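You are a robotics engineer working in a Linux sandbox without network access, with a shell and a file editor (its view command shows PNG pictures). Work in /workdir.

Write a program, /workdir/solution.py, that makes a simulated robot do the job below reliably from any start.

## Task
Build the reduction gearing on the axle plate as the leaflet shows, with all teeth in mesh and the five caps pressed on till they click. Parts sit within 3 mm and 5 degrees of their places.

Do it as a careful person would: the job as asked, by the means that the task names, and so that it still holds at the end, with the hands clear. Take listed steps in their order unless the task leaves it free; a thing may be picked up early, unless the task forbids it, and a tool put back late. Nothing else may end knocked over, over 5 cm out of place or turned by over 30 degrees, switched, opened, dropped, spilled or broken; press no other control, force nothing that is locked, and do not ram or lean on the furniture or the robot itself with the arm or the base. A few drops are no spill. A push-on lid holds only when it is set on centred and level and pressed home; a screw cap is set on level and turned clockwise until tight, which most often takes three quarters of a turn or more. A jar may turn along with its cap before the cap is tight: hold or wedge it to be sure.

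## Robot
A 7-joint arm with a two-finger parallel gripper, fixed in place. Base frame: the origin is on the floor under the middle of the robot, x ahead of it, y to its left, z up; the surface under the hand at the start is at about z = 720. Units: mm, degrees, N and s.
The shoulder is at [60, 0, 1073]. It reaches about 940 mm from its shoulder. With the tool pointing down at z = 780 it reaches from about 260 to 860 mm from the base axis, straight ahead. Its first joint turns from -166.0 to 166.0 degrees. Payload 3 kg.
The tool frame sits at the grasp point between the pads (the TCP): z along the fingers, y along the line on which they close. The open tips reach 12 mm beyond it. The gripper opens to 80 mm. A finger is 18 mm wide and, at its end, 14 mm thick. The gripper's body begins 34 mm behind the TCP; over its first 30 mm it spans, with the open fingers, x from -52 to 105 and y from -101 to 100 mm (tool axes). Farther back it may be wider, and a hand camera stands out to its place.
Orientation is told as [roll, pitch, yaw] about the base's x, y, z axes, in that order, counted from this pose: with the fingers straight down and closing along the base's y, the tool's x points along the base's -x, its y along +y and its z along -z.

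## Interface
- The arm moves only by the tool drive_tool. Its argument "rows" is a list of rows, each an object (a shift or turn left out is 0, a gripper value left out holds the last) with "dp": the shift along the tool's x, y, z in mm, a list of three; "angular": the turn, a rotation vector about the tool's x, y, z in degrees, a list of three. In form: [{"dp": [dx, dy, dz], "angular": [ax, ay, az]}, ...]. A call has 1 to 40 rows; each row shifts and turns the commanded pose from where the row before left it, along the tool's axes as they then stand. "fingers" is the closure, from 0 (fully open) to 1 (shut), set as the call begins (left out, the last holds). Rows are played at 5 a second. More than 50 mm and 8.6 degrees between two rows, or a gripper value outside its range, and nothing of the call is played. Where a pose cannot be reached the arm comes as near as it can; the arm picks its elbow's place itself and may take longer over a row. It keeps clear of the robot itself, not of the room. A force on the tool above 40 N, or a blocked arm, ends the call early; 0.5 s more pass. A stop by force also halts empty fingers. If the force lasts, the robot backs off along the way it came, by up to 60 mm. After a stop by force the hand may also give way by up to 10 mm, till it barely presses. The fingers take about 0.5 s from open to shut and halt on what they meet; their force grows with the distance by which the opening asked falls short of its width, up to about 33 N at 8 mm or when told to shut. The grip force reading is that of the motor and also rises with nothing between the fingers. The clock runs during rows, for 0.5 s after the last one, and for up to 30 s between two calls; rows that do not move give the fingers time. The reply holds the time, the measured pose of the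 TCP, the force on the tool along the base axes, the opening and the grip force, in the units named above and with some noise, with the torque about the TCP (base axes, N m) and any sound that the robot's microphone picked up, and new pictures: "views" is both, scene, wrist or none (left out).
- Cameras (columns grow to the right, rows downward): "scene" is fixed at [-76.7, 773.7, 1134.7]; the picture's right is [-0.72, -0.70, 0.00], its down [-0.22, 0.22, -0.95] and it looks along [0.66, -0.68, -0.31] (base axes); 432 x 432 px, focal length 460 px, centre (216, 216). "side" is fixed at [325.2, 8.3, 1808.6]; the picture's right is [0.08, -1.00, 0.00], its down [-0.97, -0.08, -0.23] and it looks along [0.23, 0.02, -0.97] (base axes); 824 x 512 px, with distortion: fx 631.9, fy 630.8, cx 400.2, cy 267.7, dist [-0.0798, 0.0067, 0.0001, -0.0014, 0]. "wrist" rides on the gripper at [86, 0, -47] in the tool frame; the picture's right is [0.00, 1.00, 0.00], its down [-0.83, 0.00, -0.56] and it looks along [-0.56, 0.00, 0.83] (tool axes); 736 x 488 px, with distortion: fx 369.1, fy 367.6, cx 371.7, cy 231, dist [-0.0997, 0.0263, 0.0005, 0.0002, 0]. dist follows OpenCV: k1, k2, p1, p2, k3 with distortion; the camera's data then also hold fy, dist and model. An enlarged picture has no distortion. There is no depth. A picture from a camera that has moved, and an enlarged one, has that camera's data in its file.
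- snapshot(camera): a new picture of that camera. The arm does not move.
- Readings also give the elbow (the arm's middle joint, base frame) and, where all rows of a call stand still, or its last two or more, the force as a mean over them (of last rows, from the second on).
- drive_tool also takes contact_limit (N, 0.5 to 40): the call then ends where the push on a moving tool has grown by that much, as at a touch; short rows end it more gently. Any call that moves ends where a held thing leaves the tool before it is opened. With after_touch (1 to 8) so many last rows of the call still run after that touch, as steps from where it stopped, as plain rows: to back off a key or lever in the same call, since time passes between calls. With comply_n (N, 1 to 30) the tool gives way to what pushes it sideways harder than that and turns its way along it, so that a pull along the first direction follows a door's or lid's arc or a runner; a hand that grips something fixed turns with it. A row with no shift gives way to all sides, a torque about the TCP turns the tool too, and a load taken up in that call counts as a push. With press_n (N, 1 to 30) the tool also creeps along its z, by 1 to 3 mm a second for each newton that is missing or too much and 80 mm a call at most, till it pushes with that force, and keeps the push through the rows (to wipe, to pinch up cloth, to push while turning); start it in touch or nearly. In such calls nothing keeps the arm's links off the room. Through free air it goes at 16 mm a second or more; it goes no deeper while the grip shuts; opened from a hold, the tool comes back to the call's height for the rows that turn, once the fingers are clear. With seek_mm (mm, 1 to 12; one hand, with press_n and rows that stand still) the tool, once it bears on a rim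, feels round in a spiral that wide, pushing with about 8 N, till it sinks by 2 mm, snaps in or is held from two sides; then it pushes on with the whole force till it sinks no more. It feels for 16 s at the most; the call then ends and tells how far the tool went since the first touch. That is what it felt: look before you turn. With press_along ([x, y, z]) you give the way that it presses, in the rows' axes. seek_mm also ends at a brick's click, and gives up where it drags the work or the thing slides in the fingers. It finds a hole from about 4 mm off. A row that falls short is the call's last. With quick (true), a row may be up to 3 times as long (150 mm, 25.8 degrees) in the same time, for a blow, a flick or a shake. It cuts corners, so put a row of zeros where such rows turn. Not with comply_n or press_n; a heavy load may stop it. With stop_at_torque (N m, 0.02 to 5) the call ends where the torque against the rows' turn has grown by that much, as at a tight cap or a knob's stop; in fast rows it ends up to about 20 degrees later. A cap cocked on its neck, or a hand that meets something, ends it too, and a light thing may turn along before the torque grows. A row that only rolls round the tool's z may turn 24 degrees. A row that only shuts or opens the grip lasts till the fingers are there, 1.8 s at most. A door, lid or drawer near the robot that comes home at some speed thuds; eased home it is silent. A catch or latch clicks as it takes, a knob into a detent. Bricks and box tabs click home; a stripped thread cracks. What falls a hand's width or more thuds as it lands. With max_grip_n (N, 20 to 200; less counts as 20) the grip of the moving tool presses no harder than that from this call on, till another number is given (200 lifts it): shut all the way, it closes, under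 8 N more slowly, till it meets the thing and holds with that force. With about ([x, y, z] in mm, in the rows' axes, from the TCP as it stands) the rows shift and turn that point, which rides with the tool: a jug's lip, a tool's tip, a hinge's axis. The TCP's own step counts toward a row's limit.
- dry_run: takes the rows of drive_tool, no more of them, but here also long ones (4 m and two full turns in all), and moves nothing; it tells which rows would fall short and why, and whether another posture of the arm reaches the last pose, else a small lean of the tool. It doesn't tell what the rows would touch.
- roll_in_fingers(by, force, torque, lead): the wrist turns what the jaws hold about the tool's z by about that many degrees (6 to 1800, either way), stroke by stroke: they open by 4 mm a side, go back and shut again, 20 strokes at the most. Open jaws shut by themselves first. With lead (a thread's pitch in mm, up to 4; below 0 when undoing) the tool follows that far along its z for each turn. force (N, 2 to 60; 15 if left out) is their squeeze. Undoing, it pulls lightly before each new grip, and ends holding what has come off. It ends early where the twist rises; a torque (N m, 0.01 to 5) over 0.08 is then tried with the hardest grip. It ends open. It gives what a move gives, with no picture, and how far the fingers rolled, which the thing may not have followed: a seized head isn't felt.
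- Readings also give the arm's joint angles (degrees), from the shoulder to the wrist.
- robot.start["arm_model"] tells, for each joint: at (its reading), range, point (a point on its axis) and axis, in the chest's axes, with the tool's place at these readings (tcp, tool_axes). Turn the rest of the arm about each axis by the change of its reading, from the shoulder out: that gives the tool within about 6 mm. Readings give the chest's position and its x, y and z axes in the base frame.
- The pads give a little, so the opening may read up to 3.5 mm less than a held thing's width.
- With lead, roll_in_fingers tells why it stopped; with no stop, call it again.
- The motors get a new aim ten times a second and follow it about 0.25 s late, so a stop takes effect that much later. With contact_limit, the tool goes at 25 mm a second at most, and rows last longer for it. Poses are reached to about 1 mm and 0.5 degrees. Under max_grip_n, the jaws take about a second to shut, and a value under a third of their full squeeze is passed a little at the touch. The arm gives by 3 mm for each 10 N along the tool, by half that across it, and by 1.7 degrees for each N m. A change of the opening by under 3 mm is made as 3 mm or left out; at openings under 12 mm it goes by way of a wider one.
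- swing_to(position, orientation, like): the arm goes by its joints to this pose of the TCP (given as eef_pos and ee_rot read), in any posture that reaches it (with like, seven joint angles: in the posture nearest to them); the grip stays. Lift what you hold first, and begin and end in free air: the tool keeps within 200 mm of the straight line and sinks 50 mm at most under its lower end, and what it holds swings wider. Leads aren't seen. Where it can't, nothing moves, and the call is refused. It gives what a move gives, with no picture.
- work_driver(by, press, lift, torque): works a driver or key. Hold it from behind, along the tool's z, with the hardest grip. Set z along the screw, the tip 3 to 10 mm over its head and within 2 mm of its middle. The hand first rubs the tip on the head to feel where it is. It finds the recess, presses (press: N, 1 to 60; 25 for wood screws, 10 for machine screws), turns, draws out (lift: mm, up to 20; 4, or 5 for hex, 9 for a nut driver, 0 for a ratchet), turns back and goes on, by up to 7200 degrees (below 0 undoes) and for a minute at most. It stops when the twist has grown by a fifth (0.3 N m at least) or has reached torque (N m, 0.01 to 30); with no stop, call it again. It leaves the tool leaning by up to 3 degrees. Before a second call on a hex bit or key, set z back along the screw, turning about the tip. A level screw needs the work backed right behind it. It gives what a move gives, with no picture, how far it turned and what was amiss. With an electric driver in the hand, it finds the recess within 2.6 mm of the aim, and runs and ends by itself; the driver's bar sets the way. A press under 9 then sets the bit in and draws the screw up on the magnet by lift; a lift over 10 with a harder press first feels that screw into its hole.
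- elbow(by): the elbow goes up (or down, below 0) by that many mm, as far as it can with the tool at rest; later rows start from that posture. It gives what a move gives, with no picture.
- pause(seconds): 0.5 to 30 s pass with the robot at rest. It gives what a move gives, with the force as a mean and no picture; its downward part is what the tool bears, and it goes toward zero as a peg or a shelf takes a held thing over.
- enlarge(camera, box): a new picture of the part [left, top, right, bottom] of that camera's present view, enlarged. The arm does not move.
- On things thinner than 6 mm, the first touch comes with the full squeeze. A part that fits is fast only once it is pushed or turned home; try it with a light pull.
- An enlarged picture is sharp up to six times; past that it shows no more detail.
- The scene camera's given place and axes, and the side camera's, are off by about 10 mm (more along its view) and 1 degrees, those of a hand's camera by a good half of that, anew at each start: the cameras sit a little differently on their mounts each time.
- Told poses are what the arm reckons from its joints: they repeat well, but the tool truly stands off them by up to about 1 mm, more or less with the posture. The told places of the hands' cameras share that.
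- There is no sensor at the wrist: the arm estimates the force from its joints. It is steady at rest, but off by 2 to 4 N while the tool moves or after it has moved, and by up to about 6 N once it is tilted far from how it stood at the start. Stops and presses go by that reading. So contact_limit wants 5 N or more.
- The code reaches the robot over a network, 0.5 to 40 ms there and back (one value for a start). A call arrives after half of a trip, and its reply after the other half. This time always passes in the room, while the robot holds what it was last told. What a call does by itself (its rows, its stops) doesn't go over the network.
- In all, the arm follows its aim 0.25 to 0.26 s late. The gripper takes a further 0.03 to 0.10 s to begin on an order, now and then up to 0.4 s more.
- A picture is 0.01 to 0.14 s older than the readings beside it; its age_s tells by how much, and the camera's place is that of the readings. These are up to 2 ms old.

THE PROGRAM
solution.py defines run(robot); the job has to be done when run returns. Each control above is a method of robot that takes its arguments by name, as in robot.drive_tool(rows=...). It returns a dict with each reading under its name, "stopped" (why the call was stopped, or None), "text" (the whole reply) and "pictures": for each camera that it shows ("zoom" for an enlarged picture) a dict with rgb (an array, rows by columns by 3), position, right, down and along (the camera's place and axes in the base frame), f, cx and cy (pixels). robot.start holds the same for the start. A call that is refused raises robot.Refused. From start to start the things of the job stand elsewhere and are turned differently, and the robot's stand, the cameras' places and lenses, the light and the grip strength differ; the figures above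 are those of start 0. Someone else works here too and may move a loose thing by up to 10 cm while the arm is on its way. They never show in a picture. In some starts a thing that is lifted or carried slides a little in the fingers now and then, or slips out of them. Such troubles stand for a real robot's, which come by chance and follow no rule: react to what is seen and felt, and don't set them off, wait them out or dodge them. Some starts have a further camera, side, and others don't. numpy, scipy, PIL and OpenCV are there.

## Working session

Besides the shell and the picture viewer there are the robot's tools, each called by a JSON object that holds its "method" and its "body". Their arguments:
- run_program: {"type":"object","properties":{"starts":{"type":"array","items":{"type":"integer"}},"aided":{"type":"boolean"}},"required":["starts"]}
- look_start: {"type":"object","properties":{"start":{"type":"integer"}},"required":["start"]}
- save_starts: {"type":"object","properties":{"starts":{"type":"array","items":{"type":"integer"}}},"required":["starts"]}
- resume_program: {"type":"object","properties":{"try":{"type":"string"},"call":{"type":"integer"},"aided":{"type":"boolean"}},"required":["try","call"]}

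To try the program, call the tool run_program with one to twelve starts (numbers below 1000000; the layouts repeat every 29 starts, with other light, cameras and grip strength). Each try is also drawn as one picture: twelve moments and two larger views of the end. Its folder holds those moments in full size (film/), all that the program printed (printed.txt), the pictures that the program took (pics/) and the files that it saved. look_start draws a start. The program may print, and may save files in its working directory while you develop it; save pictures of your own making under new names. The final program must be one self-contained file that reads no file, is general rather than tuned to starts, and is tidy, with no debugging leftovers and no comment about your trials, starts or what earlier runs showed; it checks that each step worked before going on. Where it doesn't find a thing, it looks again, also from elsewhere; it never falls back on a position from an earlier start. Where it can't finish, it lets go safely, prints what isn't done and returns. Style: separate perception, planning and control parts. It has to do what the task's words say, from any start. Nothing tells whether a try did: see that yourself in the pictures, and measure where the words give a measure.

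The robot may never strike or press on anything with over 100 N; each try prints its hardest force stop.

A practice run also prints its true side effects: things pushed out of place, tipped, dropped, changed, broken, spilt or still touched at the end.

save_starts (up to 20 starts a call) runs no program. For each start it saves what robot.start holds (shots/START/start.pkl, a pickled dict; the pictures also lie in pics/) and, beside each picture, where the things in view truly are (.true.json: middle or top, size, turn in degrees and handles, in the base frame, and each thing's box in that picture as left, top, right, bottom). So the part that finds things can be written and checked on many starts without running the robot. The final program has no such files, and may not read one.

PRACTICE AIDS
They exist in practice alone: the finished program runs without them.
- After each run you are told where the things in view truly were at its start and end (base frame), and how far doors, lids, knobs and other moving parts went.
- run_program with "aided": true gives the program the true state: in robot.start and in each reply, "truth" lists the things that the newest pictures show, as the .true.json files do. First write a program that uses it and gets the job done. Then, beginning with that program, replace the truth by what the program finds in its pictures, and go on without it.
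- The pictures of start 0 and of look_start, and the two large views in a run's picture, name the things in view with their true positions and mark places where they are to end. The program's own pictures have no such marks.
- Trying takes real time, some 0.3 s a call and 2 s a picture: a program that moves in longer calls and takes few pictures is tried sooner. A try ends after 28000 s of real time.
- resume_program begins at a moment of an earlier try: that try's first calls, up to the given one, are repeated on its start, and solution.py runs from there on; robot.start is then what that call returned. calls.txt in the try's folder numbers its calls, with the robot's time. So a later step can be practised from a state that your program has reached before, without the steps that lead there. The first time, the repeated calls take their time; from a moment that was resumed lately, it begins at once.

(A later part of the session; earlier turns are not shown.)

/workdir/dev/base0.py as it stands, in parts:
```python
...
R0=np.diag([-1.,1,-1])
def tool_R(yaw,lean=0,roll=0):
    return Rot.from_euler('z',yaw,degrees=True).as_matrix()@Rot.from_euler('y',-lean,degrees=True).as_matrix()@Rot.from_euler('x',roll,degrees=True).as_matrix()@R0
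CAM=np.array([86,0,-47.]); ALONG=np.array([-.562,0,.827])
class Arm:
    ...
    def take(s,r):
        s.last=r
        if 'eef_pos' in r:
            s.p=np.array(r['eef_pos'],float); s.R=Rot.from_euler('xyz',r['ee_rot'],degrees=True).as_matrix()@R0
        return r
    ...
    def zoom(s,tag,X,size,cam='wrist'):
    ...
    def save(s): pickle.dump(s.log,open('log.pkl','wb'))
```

{"method": "run_program", "body": {"starts": [0], "aided": true}}

```text
start 0: the program ran to its end; ended at 92 s after 95 calls; force stops 0; side effects: none; picture: runs/006_start0/film.png
truly, at the start (base frame, mm): axle plate middle [517.0, 14.0, 756.0], turned 168.0 degrees; short spacer middle [457.0, 301.0, 725.0], turned 34.0 degrees; short spacer middle [799.0, 397.0, 725.0], turned 0.0 degrees; medium spacer middle [399.0, 217.0, 729.0], turned -32.0 degrees; long spacer middle [732.0, 316.0, 733.0], turned -176.0 degrees; extra long spacer middle [712.0, 257.0, 737.0], turned 126.0 degrees; hand crank middle [473.0, 458.0, 749.0], turned -24.0 degrees; red gear middle [655.0, -162.0, 727.0], turned 102.0 degrees; yellow gear middle [540.0, -154.0, 727.0], turned -30.0 degrees; green gear middle [669.0, -278.0, 727.0], turned -170.0 degrees; blue gear middle [690.0, 133.0, 727.0], turned 33.0 degrees; axle cap middle [563.0, 163.0, 727.0], turned -93.0 degrees; axle cap middle [760.0, 87.0, 727.0], turned 95.0 degrees; axle cap middle [707.0, -128.0, 727.0], turned 36.0 degrees; axle cap middle [701.0, -54.0, 727.0], turned -43.0 degrees; axle cap middle [535.0, 126.0, 727.0], turned 49.0 degrees
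truly, at the end (base frame, mm): axle plate middle [517.0, 14.0, 756.0], turned 168.0 degrees; short spacer middle [457.0, 301.0, 725.0], turned 34.0 degrees; short spacer middle [799.0, 397.0, 725.0], turned 0.0 degrees; medium spacer middle [399.0, 217.0, 729.0], turned -32.0 degrees; long spacer middle [732.0, 316.0, 733.0], turned -176.0 degrees; extra long spacer middle [712.0, 257.0, 737.0], turned 126.0 degrees; hand crank middle [473.0, 458.0, 749.0], turned -24.0 degrees; red gear middle [655.0, -162.0, 727.0], turned 102.0 degrees; yellow gear middle [540.0, -154.0, 727.0], turned -30.0 degrees; green gear middle [669.0, -278.0, 727.0], turned -170.0 degrees; blue gear middle [690.0, 133.0, 727.0], turned 33.0 degrees; axle cap middle [563.0, 163.0, 727.0], turned -93.0 degrees; axle cap middle [760.0, 87.0, 727.0], turned 95.0 degrees; axle cap middle [707.0, -128.0, 727.0], turned 36.0 degrees; axle cap middle [701.0, -54.0, 727.0], turned -43.0 degrees; axle cap middle [535.0, 126.0, 727.0], turned 49.0 degrees
-0.1  0.2] [-44.2, 77.2, 11.7, 55.6, -35.5, 6.8, -157.3] [-0.7, -2.3, -1.3] 67.2 None []
872 [-0.1  0.3  0.5] [ 0.  -0.1  0.2] [-44.3, 79.5, 13.4, 51.5, -34.8, 8.9, -159.4] [-0.1, -2.6, -1.1] 68.1 None []
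877 [-0.4  0.6  0. ] [-0.1 -0.2  0.2] [-44.2, 81.4, 14.6, 48.1, -34.2, 10.5, -161.2] [0.6, -2.8, -0.7] 69.0 None []
every row is in reach
881 [-0.2  0.3  0.3] [-0.1 -0.2  0.2] [-44.0, 83.2, 15.6, 44.9, -33.5, 12.0, -162.8] [-0.3, -2.4, -1.0] 69.9 None []
every row is in reach
885 [0.1 0.4 0.2] [-0.1 -0.2  0.2] [-43.6, 85.4, 16.8, 41.0, -32.7, 13.8, -164.6] [-0.6, -1.4, -0.3] 70.8 None []
every row is in reach
889 [-0.6  0.   0.2] [ 0.  -0.2  0.2] [-43.0, 88.1, 18.1, 36.0, -31.6, 16.0, -167.1] [0.4, -1.5, 0.1] 71.7 None []
every row is in reach
893 [-0.4  0.6  0.2] [ 0.2 -0.2 -0. ] [-38.8, 93.4, 12.7, 25.2, -18.3, 20.2, -174.4] [0.8, -2.5, 0.2] 72.6 None []
800 [-0.1  0.3 -0.1] [ 0.1 -0.2 -0.1] [-38.1, 50.9, 0.8, 91.0, -19.4, -4.2, -162.8] [-0.2, -2.6, -1.5] 74.8 None []
swing [ 0.  -0.1  0.6] [-0.1 -0.   0.3] [-22.1, -0.8, -0.5, 158.2, -0.2, 22.7, -22.7] [0.4, -1.2, -1.5] 78.8 None
swing [0.  0.  0.1] [-0.1  0.1 -0.2] [-22.0, 11.4, -0.5, 156.8, 0.1, 11.8, -22.5] [0.3, -0.7, -1.5] 79.9 None
80.6 80.0
81.5 40.2
82.5 0.0
go [ 420. -150.  742.] err [ 0.3 -0.1 -0.1] [ 0.1  0.1 -0. ] F [-0.3, -0.5, -0.7] w 0.0 t 83.4 None
go [ 420. -150.  725.] err [-0.1 -0.2  7.3] [0. 0. 0.] F [1.0, -0.8, 0.4] w 0.0 t 85.4 stopped in row 8: the force on the tool changed by as much as was asked; the commanded pose now lies on the row's line, as far along as the tool got
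time_s: 85.4
eef_pos: [419.9, -150.2, 732.3]
ee_rot: [0.0, 0.1, -0.2]
wrist_force: [1.0, -0.8, 0.4]
moment: [0.21, 0.15, 0.16]
grip_width: 0.0
gripper_force: 25.5
joint angles: [-22.4, 25.8, -0.1, 153.0, 0.3, 1.2, -22.6]
elbow: [256.0, -81.0, 1322.1]
joints allow a turn about the tool's z of: [190.0, -240.0]
chest position: [-0.1, 0.1, 1072.9]
chest axes: [[1.0, 0.0, 0.0], [0.0, 1.0, 0.0], [0.0, 0.0, 1.0]]
stopped in row 8: the force on the tool changed by as much as was asked; the commanded pose now lies on the row's line, as far along as the tool got
[420.0, -150.2, 732.3] [1.5, -0.9, -1.2]
[420.0, -150.2, 732.3] [0.8, -0.7, 1.1]
[420.0, -150.2, 732.3] [0.0, -0.4, 4.0]
[420.0, -150.2, 732.3] [0.7, -0.7, 1.9]
[420.0, -150.1, 733.3] [1.7, -0.9, -1.7]
[420.3, -150.0, 734.7] [0.4, -1.3, -2.5]
[420.1, -150.0, 736.4] [0.3, -1.5, -2.0]
[420.1, -149.9, 737.9] [0.5, -1.7, -2.1]
[420.1, -149.8, 739.5] [0.2, -1.7, -2.4]
```

```bash
cd /workdir; d=$(ls -d runs/* | tail -1); head -48 $d/printed.txt | cut -c1-330
```

```text
swing [ 0.13 -0.2  -0.51] [ 0.02 -0.1   0.  ] [7.4, 1.9, 5.1, 146.6, -0.4, 31.4, 2.7] [0.9, -2.0, 0.1] 2.0 None
  mean [-0.11  0.01 -0.1 ] [0.35 0.23 0.29]
swing [-0.41 -0.36 -0.3 ] [-0.08 -0.12 -0.  ] [7.7, 1.6, 5.2, 145.8, -0.4, 32.6, 3.2] [0.7, -1.0, -0.7] 8.4 None
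  mean [-0.18  0.17 -0.04] [0.21 0.26 0.23]
swing [-0.46  0.3  -0.  ] [ 0.03 -0.2   0.  ] [7.4, 0.7, 5.0, 147.3, -0.2, 31.8, 2.7] [0.6, -1.0, -0.7] 14.8 None
  mean [ 0.05  0.05 -0.01] [0.22 0.28 0.4 ]
swing [0.3 0.  0.4] [-0.08  0.12 -0.1 ] [3.2, 1.9, -1.5, 145.4, 0.0, 32.8, 101.9] [0.9, -1.2, -0.6] 23.4 None
swing [ 0.  -0.2  0. ] [ 0.1  0.2 -0.1] [0.9, 2.0, 0.8, 145.4, 0.1, 32.8, 1.8] [0.3, -0.4, -0.7] 26.5 None
swing [-0.1  0.5 -0.2] [0.18 0.13 0.  ] [-1.3, 2.0, 3.1, 145.4, 0.1, 32.8, -98.4] [-0.1, -1.5, -0.1] 29.5 None
swing [ 0.1  0.6 -0.4] [-0.1  0.2  0.3] [-3.2, 2.0, 5.0, 145.4, -0.5, 32.8, -178.0] [1.2, -1.8, -1.6] 32.1 None
swing [-0.31  0.1   0.47] [-0.09 -0.1   0.25] [2.7, 21.2, -1.3, 114.8, 1.0, 74.0, 0.6] [0.8, 0.7, -2.6] 37.0 None
swing [-0.46 -0.1   0.57] [0.28 0.1  0.1 ] [37.9, -4.2, -25.6, 172.5, 34.6, -9.9, -23.2] [1.5, -1.9, -1.9] 39.7 None
swing [0.1  0.39 0.07] [ 0.1  -0.09  0.05] [25.8, 7.2, -11.9, 138.8, -37.9, 48.7, -47.1] [0.2, -0.4, -0.8] 42.1 None
swing [-0.3  -0.06 -0.33] [ 0.2  -0.09 -0.13] [-20.8, 10.3, 6.1, 139.5, 29.9, 39.4, -129.5] [1.1, -0.5, -2.2] 44.8 None
swing [ 0.24 -0.28 -0.4 ] [-0.14  0.1  -0.  ] [-23.3, 44.6, -10.9, 96.8, 26.7, 10.1, -19.3] [-1.0, -1.3, -1.3] 48.1 None
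820 [-0.2  0.1  0.4] [-0.2  0.   0.1] [-25.9, 65.6, -10.6, 72.0, 25.0, 13.9, -15.7] [0.3, -2.1, -2.4] 50.0 None []
850 [ 0.4  0.2 -0.1] [-0.2  0.1  0. ] [-26.5, 72.9, -12.7, 58.1, 23.2, 20.7, -11.9] [0.4, -1.5, -0.1] 51.1 None []
865 [0.2 0.1 0.3] [-0.2  0.1  0. ] [-27.5, 78.0, -13.8, 48.3, 22.0, 25.3, -9.5] [0.4, -1.4, -1.0] 52.0 None []
872 [ 0.5  0.1 -0.1] [-0.3  0.1  0. ] [-28.3, 81.6, -14.4, 41.5, 21.2, 28.4, -7.9] [0.0, -2.7, -1.2] 52.9 None []
877 [ 0.1 -0.4  0.2] [-0.3  0.1  0. ] [-29.3, 85.5, -14.9, 34.1, 20.2, 31.7, -6.2] [0.6, -2.0, -0.7] 53.8 None []
every row is in reach
881 [-0.8  2.1  0.3] [-0.  -0.2  0.2] [-34.0, 86.5, -2.6, 31.2, 3.7, 32.2, -1.2] [0.1, -2.6, -1.2] 54.8 None []
would fall short: row 1 (row 1: the arm is stretched; short by 6.0 mm and 0.0 degrees; no clear posture reaches the last pose from here)
885 [-4.   4.3  0.4] [-0.  -0.2  0.2] [-34.0, 86.5, -2.6, 31.2, 3.7, 32.2, -1.2] [0.1, -2.5, -1.2] 55.5 None ["joints allow a turn about the tool's z of"]
would fall short: row 1 (row 1: the arm is stretched; short by 4.0 mm and 0.0 degrees; no clear posture reaches the last pose from here)
889 [-7.6  6.5  1.5] [-0.  -0.2  0.2] [-34.0, 85.9, -2.6, 32.1, 3.8, 31.9, -1.2] [0.2, -2.6, -1.8] 56.2 None ["joints allow a turn about the tool's z of"]
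would fall short: row 1 (row 1: the arm is stretched; short by 4.0 mm and 0.0 degrees; no clear posture reaches the last pose from here)
893 [-10.9   8.8   1.2] [-0.  -0.2  0.2] [-34.0, 85.9, -2.6, 32.0, 3.7, 31.9, -1.2] [0.1, -2.7, -1.8] 57.1 None ["joints allow a turn about the tool's z of"]
800 [-11.3   8.8   1.2] [-0.  -0.2  0.2] [-33.0, 47.3, -1.9, 90.9, 5.0, 11.7, -3.7] [0.2, -2.4, -0.9] 59.3 None []
swing [-0.16 -0.18  0.5 ] [-0.11 -0.16  0.2 ] [-36.6, 45.9, -4.5, 99.5, -37.7, -9.5, -144.1] [-0.3, -2.4, -0.3] 63.2 None
820 [-0.4  0.   0.1] [-0.1 -0.2  0.2] [-40.4, 66.8, 1.4, 74.4, -37.1, -4.1, -147.5] [0.3, -2.6, -1.1] 65.2 None []
850 [-0.4 -0.3  0.2] [ 0.  -0.1  0.2] [-43.5, 73.2, 8.5, 62.7, -36.5, 3.0, -153.6] [-0.5, -3.0, -1.2] 66.3 None []
865 [-0.5  0.3  0.2] [ 0.  -0.1  0.2] [-44.2, 77.2, 11.7, 55.6, -35.5, 6.8, -157.3] [-0.7, -2.3, -1.3] 67.2 None []
872 [-0.1  0.3  0.5] [ 0.  -0.1  0.2] [-44.3, 79.5, 13.4, 51.5, -34.8, 8.9, -159.4] [-0.1, -2.6, -1.1] 68.1 None []
877 [-0.4  0.6  0. ] [-0.1 -0.2  0.2] [-44.2, 81.4, 14.6, 48.1, -34.2, 10.5, -161.2] [0.6, -2.8, -0.7] 69.0 None []
every row is in reach
881 [-0.2  0.3  0.3] [-0.1 -0.2  0.2] [-44.0, 83.2, 15.6, 44.9, -33.5, 12.0, -162.8] [-0.3, -2.4, -1.0] 69.9 None []
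every row is in reach
885 [0.1 0.4 0.2] [-0.1 -0.2  0.2] [-43.6, 85.4, 16.8, 41.0, -32.7, 13.8, -164.6] [-0.6, -1.4, -0.3] 70.8 None []
every row is in reach
889 [-0.6  0.   0.2] [ 0.  -0.2  0.2] [-43.0, 88.1, 18.1, 36.0, -31.6, 16.0, -167.1] [0.4, -1.5, 0.1] 71.7 None []
every row is in reach
893 [-0.4  0.6  0.2] [ 0.2 -0.2 -0. ] [-38.8, 93.4, 12.7, 25.2, -18.3, 20.2, -174.4] [0.8, -2.5, 0.2] 72.6 None []
800 [-0.1  0.3 -0.1] [ 0.1 -0.2 -0.1] [-38.1, 50.9, 0.8, 91.0, -19.4, -4.2, -162.8] [-0.2, -2.6, -1.5] 74.8 None []
swing [ 0.  -0.1  0.6] [-0.1 -0.   0.3] [-22.1, -0.8, -0.5, 158.2, -0.2, 22.7, -22.7] [0.4, -1.2, -1.5] 78.8 None
swing [0.  0.  0.1] [-0.1  0.1 -0.2] [-22.0, 11.4, -0.5, 156.8, 0.1, 11.8, -22.5] [0.3, -0.7, -1.5] 79.9 None
80.6 80.0
81.5 40.2
```

```bash
cd /workdir; mkdir -p src; cat > src/a_geometry.py <<'E'
"""Builds the reduction gearing on the axle plate with the hand camera alone.

Parts of this file: geometry and models, perception, planning, control, and the job itself.
Units are mm, degrees and N. A pose is a 4 x 4 matrix; a part's own frame has its origin on
the bore's axis at the part's underside, with z up the bore.
"""
from dataclasses import dataclass, field
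from itertools import product

import cv2
import numpy as np
from scipy.optimize import least_squares
from scipy.spatial.transform import Rotation

# ======================================================================================
# Geometry and models
# ======================================================================================

TABLE_Z = 720.0
UP = np.array([0.0, 0.0, 1.0])
TOOL_DOWN = np.diag([-1.0, 1.0, -1.0, 1.0])


def shift(x=0.0, y=0.0, z=0.0):
    pose = np.eye(4)
    pose[:3, 3] = x, y, z
    return pose


def turn(x=0.0, y=0.0, z=0.0):
    """The rotation by a rotation vector in degrees."""
    pose = np.eye(4)
    pose[:3, :3] = cv2.Rodrigues(np.radians([x, y, z]))[0]
    return pose


def nudge(six):
    return shift(*six[:3]) @ turn(*six[3:6])


def inverse(pose):
    back = np.eye(4)
    back[:3, :3] = pose[:3, :3].T
    back[:3, 3] = -pose[:3, :3].T @ pose[:3, 3]
    return back


def apply(pose, points):
    return np.asarray(points, float) @ pose[:3, :3].T + pose[:3, 3]


def place_of(pose):
    return pose[:3, 3].copy()


def bearing(vector):
    return float(np.degrees(np.arctan2(vector[1], vector[0])))


def yaw_of(pose):
    return bearing(pose[:3, 1]) - 90.0


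def tilt_of(pose):
    return float(np.degrees(np.arccos(np.clip(pose[2, 2], -1, 1))))


def wrap(angle, period=360.0):
    return (angle + period / 2) % period - period / 2


def flat_distance(a, b):
    return float(np.hypot(a[0] - b[0], a[1] - b[1]))


def circle(radius, count=48):
    angles = np.arange(count) * 2 * np.pi / count
    return radius * np.c_[np.cos(angles), np.sin(angles)]


def subdivide(corners, step):
    """The closed polygon with further corners set in, at most a step apart."""
    corners = np.asarray(corners, float)
    return np.vstack([np.linspace(a, b, int(np.ceil(np.linalg.norm(b - a) / step)), endpoint=False)
                      for a, b in zip(corners, np.roll(corners, -1, axis=0))])


def rectangle(length, width, step):
    return subdivide(np.array([(1, 1), (-1, 1), (-1, -1), (1, -1)]) * (length / 2, width / 2), step)


def toothed(teeth):
    """The outline of a module 2 gear that has a tooth on its x axis."""
    flank = [(teeth - 2.5, 1.45), (teeth - 1.0, 1.5), (teeth + 0.5, 1.2), (teeth + 2.0, 0.45)]
    tooth = [(r, -half / r) for r, half in flank] + [(r, half / r) for r, half in flank[::-1]]
    polar = np.array([(r, a + 2 * np.pi * k / teeth) for k in range(teeth) for r, a in tooth])
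    return polar[:, :1] * np.c_[np.cos(polar[:, 1]), np.sin(polar[:, 1])]


def rim(outline, z, centre=(0.0, 0.0)):
    """Edge samples (point and direction, six numbers a row) along a level outline."""
    along = np.roll(outline, -1, axis=0) - outline
    level = np.zeros((len(outline), 1))
    return np.hstack([outline + along / 2 + centre, level + z,
                      along / np.linalg.norm(along, axis=1, keepdims=True), level])


class Prism:
    """An upright solid whose outline is star-shaped about its centre."""

    def __init__(self, outline, low, high, centre=(0.0, 0.0)):
        self.outline, self.low, self.high, self.centre = outline, low, high, np.array(centre, float)
        fine = subdivide(outline, 0.4)
        self.radii = np.interp(np.linspace(-np.pi, np.pi, 1441), np.arctan2(fine[:, 1], fine[:, 0]),
                               np.hypot(*fine.T), period=2 * np.pi)
        self.radius = float(self.radii.max())
        self.round = self.radii.min() > 0.95 * self.radius
        self.rims = np.vstack([rim(outline, z, centre) for z in (low, high)])
        self.corners = np.vstack([np.c_[outline + centre, np.full(len(outline), z)] for z in (low, high)])

    def contains(self, points, skin=0.08):
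        x, y, z = points[..., 0] - self.centre[0], points[..., 1] - self.centre[1], points[..., 2]
        inside = (z > self.low + skin) & (z < self.high - skin) & (x * x + y * y < self.radius ** 2)
        x, y = x[inside], y[inside]
        index = np.rint((np.arctan2(y, x) + np.pi) * 720 / np.pi).astype(int)
        inside[inside] = np.hypot(x, y) < self.radii[index] - skin
        return inside

    def flanks(self, eye):
        """Edge samples on the two lines along which a round prism turns away from the eye."""
        towards = eye[:2] - self.centre
        distance = np.linalg.norm(towards)
        if not self.round or distance <= self.radius:
            return np.zeros((0, 6))
        angles = np.arctan2(towards[1], towards[0]) + np.arccos(self.radius / distance) * np.array([-1, 1])
        feet = self.centre + self.radius * np.c_[np.cos(angles), np.sin(angles)]
        heights = np.arange(self.low + 1.0, self.high - 0.5, 1.5)
        return np.array([(*foot, z, 0, 0, 1) for foot in feet for z in heights]).reshape(-1, 6)


class Shape:
    """A rigid thing made of prisms, with further edges (marks) such as the mouth of a bore."""

    SIGHT_STEPS = np.r_[np.arange(0.3, 12, 0.5), np.arange(12, 90, 2.0)]

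    def __init__(self, prisms, marks=()):
        self.prisms = prisms
        self.fixed_edges = np.vstack([prism.rims for prism in prisms] + list(marks))

    def hides(self, points, eye):
        """Which of the points this shape hides from the eye."""
        sight = eye - points
        sight /= np.linalg.norm(sight, axis=1, keepdims=True)
        trail = points[:, None] + sight[:, None] * self.SIGHT_STEPS[:, None]
        hidden = np.zeros(len(points), bool)
        for prism in self.prisms:
            hidden |= prism.contains(trail).any(axis=1)
        return hidden

    def edges_seen_from(self, eye):
        edges = np.vstack([self.fixed_edges] + [prism.flanks(eye) for prism in self.prisms])
        return edges[~self.hides(edges[:, :3], eye)]
E
cat > dev/vis0.py <<'E'
import sys; sys.path.insert(0,'/workdir/src')
from a_geometry import *
import pickle
class View:
    def __init__(s,picture,tool,opening,mount):
        s.rgb=np.asarray(picture['rgb']); s.tool=tool; s.opening=opening; s.mount=mount
        s.focal=np.array([picture['f'],picture.get('fy',picture['f'])]); s.centre=np.array([picture['cx'],picture['cy']])-.5
        s.dist=np.array(picture.get('dist',np.zeros(5)),float)
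        s.smooth=cv2.GaussianBlur(s.rgb.astype(np.float32),(0,0),0.8)
    @property
    def camera(s): return s.tool@s.mount
    def pixels(s,P):
        x,y=P[...,0]/P[...,2],P[...,1]/P[...,2]; k1,k2,p1,p2,k3=s.dist; r2=np.minimum(x*x+y*y,3)
        g=1+r2*(k1+r2*(k2+r2*k3))
        return np.stack([x*g+2*p1*x*y+p2*(r2+2*x*x),y*g+p1*(r2+2*y*y)+2*p2*x*y],-1)*s.focal+s.centre
    def project(s,P): return s.pixels(apply(inverse(s.camera),P))
    def rays(s,uv):
        K=np.array([[s.focal[0],0,s.centre[0]],[0,s.focal[1],s.centre[1]],[0,0,1]])
        n=cv2.undistortPointsIter(np.array(uv,float).reshape(-1,1,2),K,s.dist,None,None,(3,30,1e-6)).reshape(-1,2)
        return np.c_[n,np.ones(len(n))]@s.camera[:3,:3].T
def told(p):
    T=np.eye(4); T[:3,:3]=Rotation.from_matrix(np.array([p['right'],p['down'],p['along']]).T).as_matrix(); T[:3,3]=p['position']; return T
M0=shift(85.68,-.28,-46.98); M0[:3,:3]=Rotation.from_euler('zyx',[89.97,-34.16,0],degrees=True).as_matrix()
def load(f,M=M0):
    V=[]
    for e in pickle.load(open(f,'rb')):
        v=View(e['pic'],told(e['pic'])@inverse(M0),e['w'],M); v.e=e; v.tag=e['tag']; V.append(v)
    return V
def fingers_hide(v,Pc,m=4):
    P=apply(v.mount,Pc); eye=v.mount[:3,3]; d=eye-P; h=np.zeros(len(P),bool); w=v.opening/2
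    for sg in (-1,1):
        for lo,hi in (((-9-m,w-m,-6),(9+m,w+14+m,12+m)),((-11-m,w-m,-40),(11+m,w+28+m,-6))):
            a=(np.array(lo)*[1,sg,1]-P)/d; b=(np.array(hi)*[1,sg,1]-P)/d
            h|=np.maximum(np.minimum(a,b).max(1),0)<np.maximum(a,b).min(1)
    return h
def search(v,shape,T,reach,fm=4):
    E=shape.edges_seen_from(inverse(T)[:3,3]); Pc=apply(T,E[:,:3]); uv=v.pixels(Pc)
    H,W=v.rgb.shape[:2]; ok=(Pc[:,2]>20)&(uv>4).all(1)&(uv<[W-5,H-5]).all(1)
    if fm is not None: ok&=~fingers_hide(v,Pc,fm)
    E,Pc,uv=E[ok],Pc[ok],uv[ok]
    t=v.pixels(apply(T,E[:,:3]+.1*E[:,3:]))-uv; t/=np.linalg.norm(t,axis=1,keepdims=True); n=t[:,::-1]*[1,-1]
    sc=v.focal[0]/Pc[:,2]; R=int(max(3,reach*np.median(sc))); off=np.arange(-R-2,R+3)
    prof=0
    for k in (-1.5,0,1.5):
        g=(uv[:,None]+n[:,None]*off[:,None]+k*t[:,None]).astype(np.float32)
        prof=prof+cv2.remap(v.smooth,g[...,0],g[...,1],cv2.INTER_LINEAR,borderMode=cv2.BORDER_REPLICATE)/3
    mag=np.linalg.norm(prof[:,2:]-prof[:,:-2],axis=2)/2
    c=mag[:,1:-1]; peak=(c>=mag[:,2:])&(c>mag[:,:-2])
    i=np.argmax(np.sqrt(c)*peak*np.exp(-.7*(off[2:-2]/R)**2),1); j=np.arange(len(i))
    a,b,cc=mag[j,i],mag[j,i+1],mag[j,i+2]; d=off[2:-2][i]+np.clip(.5*(a-cc)/np.minimum(a-2*b+cc,-1e-6),-.5,.5)
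    w=np.clip((b-1.5)/5,0,1)*peak[j,i]
    return E[:,:3],uv+n*d[:,None],n,w,sc
def fit(items,x,reaches,sig=None,fm=4):
    x=np.array(x,float); x0=x.copy(); sig=np.full(len(x),100.) if sig is None else np.array(sig)
    for reach in reaches:
        M=[search(v,s,f(x),reach,fm) for v,s,f in items]
        def raw(x): return [((v.pixels(apply(f(x),m[0]))-m[1])*m[2]).sum(1) for (v,s,f),m in zip(items,M)]
        w0=np.concatenate([m[3] for m in M]); tol=np.concatenate([np.maximum(.5,reach*m[4]/4) for m in M])
        for it in range(4):
            r=np.concatenate(raw(x)); J=np.array([(np.concatenate(raw(x+1e-3*e))-r)/1e-3 for e in np.eye(len(x))]).T
            w=w0/(1+(r/tol/(2 if it==0 else 1))**2)**2
            x=x-np.linalg.solve(J.T@(J*w[:,None])+np.diag(1/sig**2),J.T@(w*r)+(x-x0)/sig**2)
    return x,M,raw(x)
def overlay(v,shape,T,s=2,crop=True,fm=None):
    E=shape.edges_seen_from(inverse(T)[:3,3]); uv=v.pixels(apply(T,E[:,:3]))
    im=cv2.resize(v.rgb,None,fx=s,fy=s,interpolation=cv2.INTER_CUBIC)
    for u in (uv+.5)*s-.5: cv2.circle(im,tuple(int(k) for k in np.rint(u*16)),14,(255,0,255),-1,cv2.LINE_AA,4)
    if crop:
        a=np.maximum((uv.min(0)-10)*s,0).astype(int); b=((uv.max(0)+10)*s).astype(int); im=im[a[1]:b[1],a[0]:b[0]]
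    return im
def sheet(ims,cols,name='pics/a.png'):
    h=max(i.shape[0] for i in ims); w=max(i.shape[1] for i in ims); m=np.zeros((h*-(-len(ims)//cols),w*cols,3),np.uint8)
    for k,i in enumerate(ims): m[k//cols*h:k//cols*h+i.shape[0],k%cols*w:k%cols*w+i.shape[1]]=i
    cv2.imwrite('/workdir/'+name,m[...,::-1])
E
cat > dev/t1.py <<'E'
from vis0 import *
np.set_printoptions(precision=2,suppress=True,linewidth=150)
V=[v for v in load('runs/006_start0/log.pkl')+load('runs/004_start0/log.pkl') if v.tag in('cal','plate')]
top=Shape([],[rim(rectangle(220,110,3),0)])
def mk(v): return lambda x: inverse(v.tool@M0@nudge(x[:6]))@shift(517,14,732)@turn(z=168)@nudge(x[6:])
items=[(v,top,mk(v)) for v in V]
x,M,r=fit(items,np.zeros(12),[10,10,6,4,2,1,1],fm=10)
print(x,[round(float(np.median(abs(k))),2) for k in r])
Mt=M0@nudge(x[:6]); P=shift(517,14,732)@turn(z=168)@nudge(x[6:]); print(Mt,P)
pickle.dump((Mt,P),open('dev/cal0.pkl','wb'))
sheet([overlay(v,s,f(x),1,False)[::,::] for v,s,f in items[:8:2]],2)
E
python3 dev/t1.py
```

```text
[-3.19 -2.54 -2.18  0.12  0.23 -0.33  0.09  0.42 -0.31 -0.04 -0.04  0.96] [0.2, 0.19, 0.55, 0.79, 0.89, 0.97, 0.43, 0.15, 0.44, 0.51, 0.13, 0.23, 0.2, 0.14]
[[  0.01  -0.83  -0.56  89.  ]
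 [  1.     0.01   0.    -3.47]
 [  0.    -0.56   0.83 -47.35]
 [  0.     0.     0.     1.  ]] [[ -0.98  -0.19   0.   516.82]
 [  0.19  -0.98  -0.    13.61]
 [  0.    -0.     1.   731.69]
 [  0.     0.     0.     1.  ]]
```

View /workdir/pics/a.png

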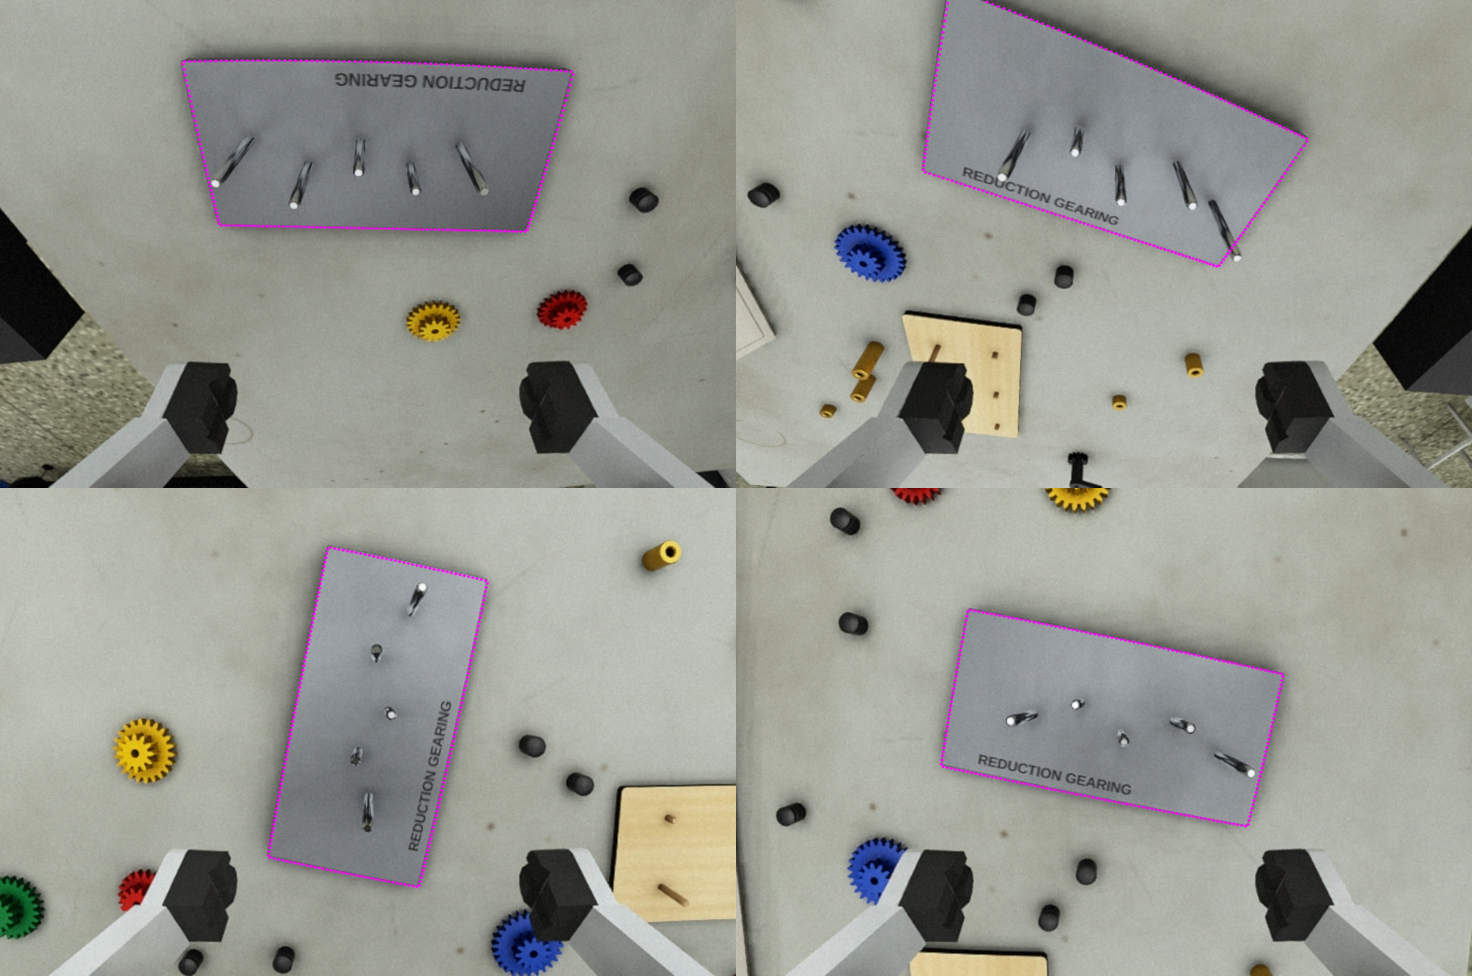

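```bash
cd /workdir; cat > dev/t2.py <<'E'
from vis0 import *
np.set_printoptions(precision=2,suppress=True,linewidth=150)
Mt,P=pickle.load(open('dev/cal0.pkl','rb'))
V=[v for v in load('runs/006_start0/log.pkl',Mt)+load('runs/004_start0/log.pkl',Mt) if v.tag in('cal','plate')]
top=Shape([],[rim(rectangle(220,110,3),0)])
Ts=[]
for v in V:
    if v.focal[0]>400: continue
    x,M,r=fit([(v,top,lambda x:inverse(v.camera)@P@nudge(x))],np.zeros(6),[2,1,1],fm=10)
    x3,M,r3=fit([(v,top,lambda x:inverse(v.camera)@P@nudge([x[0],x[1],0,0,0,x[2]]))],np.zeros(3),[2,1,1],fm=10)
    print(x,np.median(abs(r[0])).round(2),x3,np.median(abs(r3[0])).round(2),v.e['q'],np.degrees(Rotation.from_matrix(v.e['R']@v.tool[:3,:3].T).as_rotvec()))
    Ts.append((v,inverse(v.camera)@P@nudge(x)))
v,T=Ts[9]
for uv,h in zip([(270,288),(334,236),(395,268),(466,254),(535,289)],(60,34,42,50,58)):
    d=v.rays([uv])[0]@v.camera[:3,:3]@T[:3,:3]; e=inverse(T)[:3,3]; X=e+d*(h-e[2])/d[2]
    for it in range(3):
        obs=[]
        for w,Tw in Ts:
            u=w.pixels(apply(Tw,X)); m=(w.smooth.min(2)>225).astype(np.uint8); n,l,st,c=cv2.connectedComponentsWithStats(m)
            if n<2: continue
            k=np.argmin(np.linalg.norm(c[1:]-u,axis=1))+1
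            if np.linalg.norm(c[k]-u)<7 and st[k,4]>15: obs.append((w,Tw,c[k]))
        s=least_squares(lambda X:np.concatenate([w.pixels(apply(Tw,X))-c for w,Tw,c in obs]),X,loss='soft_l1',f_scale=.3); X=s.x
    print(X,len(obs),np.abs(s.fun).mean())
E
python3 dev/t2.py
```

```text
[ 0.95 -0.05 -0.18 -0.74  0.99  0.2 ] 0.13 [0.02 0.05 0.04] 0.14 [3.2, 1.9, -1.5, 145.4, 0.0, 32.8, 101.9] [ 0.05 -0.02  0.  ]
[-0.71  0.11  0.18 -0.07 -0.4   0.09] 0.11 [-0.17  0.08  0.04] 0.15 [0.9, 2.0, 0.8, 145.4, 0.1, 32.8, 1.8] [ 0.04  0.03 -0.  ]
[-0.71 -0.34 -0.76 -1.13 -0.33  0.19] 0.11 [-0.17 -0.13  0.16] 0.19 [-1.3, 2.0, 3.1, 145.4, 0.1, 32.8, -98.4] [-0.02 -0.14 -0.03]
[ 3.74 -0.36 -2.82 -0.02  0.26  0.05] 0.08 [0.69 0.07 0.09] 0.32 [-3.2, 2.0, 5.0, 145.4, -0.5, 32.8, -178.0] [ 0.04 -0.09  0.05]
[ 1.74  0.28 -1.56 -0.06  0.87  0.15] 0.15 [ 0.59 -0.08  0.06] 0.35 [2.7, 21.2, -1.3, 114.8, 1.0, 74.0, 0.6] [ 0.01 -0.06 -0.02]
[ 0.27 -0.33 -0.91  0.54  0.05 -0.22] 0.1 [ 0.86  0.61 -0.09] 0.25 [37.9, -4.2, -25.6, 172.5, 34.6, -9.9, -23.2] [ 0.03 -0.03  0.03]
[ 1.16  0.09 -1.06  0.31  1.02  0.08] 0.13 [-0.14 -0.05 -0.03] 0.37 [25.8, 7.2, -11.9, 138.8, -37.9, 48.7, -47.1] [-0.1  -0.11  0.01]
[-0.55  1.    0.85  0.32 -0.03  0.05] 0.08 [ 0.57 -0.06  0.  ] 0.1 [-20.8, 10.3, 6.1, 139.5, 29.9, 39.4, -129.5] [-0.03 -0.14 -0.05]
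[ 0.16 -0.02  1.33 -0.43 -0.23  0.  ] 0.1 [0.48 0.11 0.07] 0.26 [21.9, 11.4, -20.7, 128.7, 5.3, 60.6, -2.2] [ 0.03 -0.01  0.03]
[-0.36 -0.32 -0.43 -0.68 -0.37  0.12] 0.14 [-0.59 -0.01 -0.02] 0.25 [14.3, 4.9, -15.5, 147.1, 2.5, 27.8, -81.4] [-0.1  -0.1  -0.04]
[ 0.04 -0.2   0.34  0.01 -0.06  0.09] 0.11 [-0.01 -0.23  0.12] 0.2 [19.2, 2.4, -17.0, 150.6, 1.6, 27.5, 0.9] [-0.04  0.02 -0.01]
[-0.65 -0.08  0.28  0.17 -0.41 -0.15] 0.09 [-0.26 -0.02 -0.03] 0.12 [24.6, 6.1, -19.1, 145.4, 4.6, 29.0, 91.3] [ 0.03 -0.07 -0.04]
[-55.01  -5.98  60.27] 1 7.406738689041958e-08Traceback (most recent call last):
  File "/workdir/dev/t2.py", line 23, in <module>
    s=least_squares(lambda X:np.concatenate([w.pixels(apply(Tw,X))-c for w,Tw,c in obs]),X,loss='soft_l1',f_scale=.3); X=s.x
    return func(*args, **kwargs)
    vector_fun = VectorFunction(
        fun_wrapped,
    ...<6 lines>...
        workers=workers
    )
    self._update_fun()
    ~~~~~~~~~~~~~~~~^^
    self.f = self.fun_wrapped(xp_copy(self.x))
             ~~~~~~~~~~~~~~~~^^^^^^^^^^^^^^^^^
    return np.atleast_1d(self.fun(x))
                         ~~~~~~~~^^^
    return self.f(x, *self.args, **self.kwargs)
           ~~~~~~^^^^^^^^^^^^^^^^^^^^^^^^^^^^^^
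  File "/workdir/dev/t2.py", line 23, in <lambda>
    s=least_squares(lambda X:np.concatenate([w.pixels(apply(Tw,X))-c for w,Tw,c in obs]),X,loss='soft_l1',f_scale=.3); X=s.x
                             ~~~~~~~~~~~~~~^^^^^^^^^^^^^^^^^^^^^^^^^^^^^^^^^^^^^^^^^^^^^
ValueError: need at least one array to concatenate
```

```bash
cd /workdir; cat > dev/e4.py <<'E'
def run(robot):
    a=Arm(robot); T={}
    for t in sorted(robot.start['truth'],key=lambda t:abs(np.hypot(*t['centre'][:2])-560)): T.setdefault(t['name'],t)
    def swing(p,yaw,lean=0):
        R=tool_R(yaw,lean); az=np.degrees(np.arctan2(p[1],p[0]-60)); q7=(az-yaw+225)%360-225
        try: r=a.take(robot.swing_to(position=list(map(float,p)),orientation=Rot.from_matrix(R@R0).as_euler('xyz',degrees=True).tolist(),like=[az,20,0,120,0,40,float(np.clip(q7,-205,115))]))
        except robot.Refused as e: print('refused',p,yaw,lean,e); return False
        a.take(robot.drive_tool(rows=[{}])); return True
    def look(c,d,yaw,lean=0): return swing(np.array(c)-tool_R(yaw,lean)@(CAM+d*ALONG),yaw,lean)
    try:
        g=min((t for n,t in T.items() if 'gear' in n),key=lambda t:abs(np.hypot(*t['centre'][:2])-520)); c=np.array(g['centre']); az=np.degrees(np.arctan2(c[1],c[0]-60))
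        swing(c+[0,0,200],az)
        for dy in (-90,0,90,180,90,0):
            if swing(c+[0,0,110],az+dy): a.zoom('G '+g['name'],c,75)
        for dy,lean,d in ((0,-34,170),(0,20,200),(90,-34,170),(0,0,300)):
            if look(c,d,az+dy,lean): a.zoom('G '+g['name'],c,75)
        a.take(robot.drive_tool(rows=[{}],fingers=1)); swing([450,0,900],0,-35); a.zoom('fing',a.p,40); a.take(robot.drive_tool(rows=[{}],fingers=0))
        pl=T['axle plate']; c=np.array(pl['centre']); Rz=Rot.from_euler('z',pl['yaw'],degrees=True).as_matrix()
        for dy in (-90,90):
            if swing(c+[0,0,120],pl['yaw']+dy):
                for x in (-40,25,65): a.zoom('plate',c+Rz@[x,0,0],65)
        for dy in (0,180):
            if swing(c+[0,0,120],pl['yaw']+dy): a.zoom('plate',c+Rz@[12,0,0],160)
        for n,sz in (('hand crank',80),('axle cap',35),('long spacer',45)):
            c=np.array(T[n]['centre']); az=np.degrees(np.arctan2(c[1],c[0]-60))
            for dy,lean,d in ((0,25,240),(-50,0,200),(50,-20,180)):
                if look(c,d,az+dy,lean): a.zoom(n,c,sz); a.log[-1]['thing']=T[n]
    finally:
        for e in a.log: e['T']=T
        a.save()
E
cat dev/base0.py dev/e4.py > solution.py
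```

```text
(no output)
```

{"method": "run_program", "body": {"starts": [0,8,12], "aided": true}}

```text
start 0: the program ran to its end; ended at 89 s after 80 calls; force stops 0; side effects: none; picture: runs/007_start0/film.png
truly, at the start (base frame, mm): axle plate middle [517.0, 14.0, 756.0], turned 168.0 degrees; short spacer middle [457.0, 301.0, 725.0], turned 34.0 degrees; short spacer middle [799.0, 397.0, 725.0], turned 0.0 degrees; medium spacer middle [399.0, 217.0, 729.0], turned -32.0 degrees; long spacer middle [732.0, 316.0, 733.0], turned -176.0 degrees; extra long spacer middle [712.0, 257.0, 737.0], turned 126.0 degrees; hand crank middle [473.0, 458.0, 749.0], turned -24.0 degrees; red gear middle [655.0, -162.0, 727.0], turned 102.0 degrees; yellow gear middle [540.0, -154.0, 727.0], turned -30.0 degrees; green gear middle [669.0, -278.0, 727.0], turned -170.0 degrees; blue gear middle [690.0, 133.0, 727.0], turned 33.0 degrees; axle cap middle [563.0, 163.0, 727.0], turned -93.0 degrees; axle cap middle [760.0, 87.0, 727.0], turned 95.0 degrees; axle cap middle [707.0, -128.0, 727.0], turned 36.0 degrees; axle cap middle [701.0, -54.0, 727.0], turned -43.0 degrees; axle cap middle [535.0, 126.0, 727.0], turned 49.0 degrees
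truly, at the end (base frame, mm): axle plate middle [517.0, 14.0, 756.0], turned 168.0 degrees; short spacer middle [457.0, 301.0, 725.0], turned 34.0 degrees; short spacer middle [799.0, 397.0, 725.0], turned 0.0 degrees; medium spacer middle [399.0, 217.0, 729.0], turned -32.0 degrees; long spacer middle [732.0, 316.0, 733.0], turned -176.0 degrees; extra long spacer middle [712.0, 257.0, 737.0], turned 126.0 degrees; hand crank middle [473.0, 458.0, 749.0], turned -24.0 degrees; red gear middle [655.0, -162.0, 727.0], turned 102.0 degrees; yellow gear middle [540.0, -154.0, 727.0], turned -30.0 degrees; green gear middle [669.0, -278.0, 727.0], turned -170.0 degrees; blue gear middle [690.0, 133.0, 727.0], turned 33.0 degrees; axle cap middle [563.0, 163.0, 727.0], turned -93.0 degrees; axle cap middle [760.0, 87.0, 727.0], turned 95.0 degrees; axle cap middle [707.0, -128.0, 727.0], turned 36.0 degrees; axle cap middle [701.0, -54.0, 727.0], turned -43.0 degrees; axle cap middle [535.0, 126.0, 727.0], turned 49.0 degrees

start 8: the program ran to its end; ended at 89 s after 80 calls; force stops 0; side effects: none; picture: runs/007_start8/film.png
truly, at the start (base frame, mm): axle plate middle [604.0, 102.0, 756.0], turned -92.0 degrees; short spacer middle [618.0, 343.0, 731.0], turned -22.0 degrees; short spacer middle [506.0, 65.0, 725.0], turned -43.0 degrees; medium spacer middle [617.0, 379.0, 735.0], turned -146.0 degrees; long spacer middle [702.0, 175.0, 733.0], turned -138.0 degrees; extra long spacer middle [493.0, 487.0, 737.0], turned -18.0 degrees; hand crank middle [725.0, 91.0, 749.0], turned -155.0 degrees; red gear middle [594.0, -71.0, 727.0], turned 103.0 degrees; yellow gear middle [398.0, 81.0, 727.0], turned -14.0 degrees; green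 gear middle [522.0, -109.0, 727.0], turned 88.0 degrees; blue gear middle [720.0, -171.0, 727.0], turned -180.0 degrees; axle cap middle [764.0, 162.0, 727.0], turned 147.0 degrees; axle cap middle [701.0, -65.0, 727.0], turned 165.0 degrees; axle cap middle [506.0, -197.0, 727.0], turned -111.0 degrees; axle cap middle [541.0, -256.0, 727.0], turned -136.0 degrees; axle cap middle [748.0, 42.0, 727.0], turned 24.0 degrees
truly, at the end (base frame, mm): axle plate middle [628.0, 76.0, 756.0], turned -97.0 degrees; short spacer middle [618.0, 343.0, 731.0], turned -22.0 degrees; short spacer middle [506.0, 65.0, 725.0], turned -43.0 degrees; medium spacer middle [617.0, 379.0, 735.0], turned -146.0 degrees; long spacer middle [760.0, 160.0, 727.0], turned 132.0 degrees; extra long spacer middle [493.0, 487.0, 737.0], turned -18.0 degrees; hand crank middle [725.0, 91.0, 749.0], turned -155.0 degrees; red gear middle [594.0, -71.0, 727.0], turned 103.0 degrees; yellow gear middle [398.0, 81.0, 727.0], turned -14.0 degrees; green gear middle [522.0, -109.0, 727.0], turned 88.0 degrees; blue gear middle [720.0, -171.0, 727.0], turned -180.0 degrees; axle cap middle [787.0, 151.0, 727.0], turned 102.0 degrees; axle cap middle [701.0, -65.0, 727.0], turned 165.0 degrees; axle cap middle [506.0, -197.0, 727.0], turned -111.0 degrees; axle cap middle [541.0, -256.0, 727.0], turned -136.0 degrees; axle cap middle [748.0, 42.0, 727.0], turned 24.0 degrees

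start 12: the program ran to its end; ended at 93 s after 80 calls; force stops 0; side effects: none; picture: runs/007_start12/film.png
truly, at the start (base frame, mm): axle plate middle [590.0, 100.0, 756.0], turned -90.0 degrees; short spacer middle [394.0, 118.0, 725.0], turned -15.0 degrees; short spacer middle [768.0, 331.0, 725.0], turned 45.0 degrees; medium spacer middle [685.0, 4.0, 729.0], turned -122.0 degrees; long spacer middle [509.0, 422.0, 733.0], turned 46.0 degrees; extra long spacer middle [720.0, 288.0, 737.0], turned 53.0 degrees; hand crank middle [722.0, 201.0, 749.0], turned 18.0 degrees; red gear middle [736.0, 124.0, 727.0], turned -17.0 degrees; yellow gear middle [592.0, -67.0, 727.0], turned 64.0 degrees; green gear middle [604.0, -171.0, 727.0], turned -144.0 degrees; blue gear middle [440.0, -175.0, 727.0], turned -46.0 degrees; axle cap middle [725.0, 15.0, 727.0], turned 130.0 degrees; axle cap middle [500.0, 72.0, 727.0], turned 158.0 degrees; axle cap middle [673.0, -268.0, 727.0], turned 21.0 degrees; axle cap middle [599.0, -259.0, 727.0], turned 6.0 degrees; axle cap middle [720.0, -196.0, 727.0], turned 105.0 degrees
truly, at the end (base frame, mm): axle plate middle [590.0, 100.0, 756.0], turned -90.0 degrees; short spacer middle [394.0, 118.0, 725.0], turned -15.0 degrees; short spacer middle [768.0, 331.0, 725.0], turned 45.0 degrees; medium spacer middle [685.0, 4.0, 729.0], turned -122.0 degrees; long spacer middle [509.0, 422.0, 733.0], turned 46.0 degrees; extra long spacer middle [720.0, 288.0, 737.0], turned 53.0 degrees; hand crank middle [722.0, 201.0, 749.0], turned 18.0 degrees; red gear middle [736.0, 124.0, 727.0], turned -17.0 degrees; yellow gear middle [592.0, -67.0, 727.0], turned 64.0 degrees; green gear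 middle [604.0, -171.0, 727.0], turned -144.0 degrees; blue gear middle [440.0, -175.0, 727.0], turned -46.0 degrees; axle cap middle [725.0, 15.0, 727.0], turned 130.0 degrees; axle cap middle [500.0, 72.0, 727.0], turned 158.0 degrees; axle cap middle [673.0, -268.0, 727.0], turned 21.0 degrees; axle cap middle [599.0, -259.0, 727.0], turned 6.0 degrees; axle cap middle [720.0, -196.0, 727.0], turned 105.0 degrees
```

```bash
cd /workdir; cat > dev/t3.py <<'E'
from vis0 import *
V=load('runs/007_start8/log.pkl')
print([(i,v.tag,v.e['p'].round()) for i,v in enumerate(V)][19:])
sheet([cv2.resize(v.rgb,None,fx=.4,fy=.4,interpolation=cv2.INTER_AREA) for v in V[8:]],5)
E
python3 dev/t3.py
```

```text
[(19, 'hand crank', array([618.,  76., 865.])), (20, 'hand crank', array([706., 109., 867.])), (21, 'hand crank', array([736., 108., 849.])), (22, 'axle cap', array([ 407., -153.,  844.])), (23, 'axle cap', array([ 498., -172.,  845.])), (24, 'axle cap', array([ 524., -188.,  828.])), (25, 'long spacer', array([598., 146., 850.])), (26, 'long spacer', array([680., 190., 851.])), (27, 'long spacer', array([710., 194., 834.]))]
```

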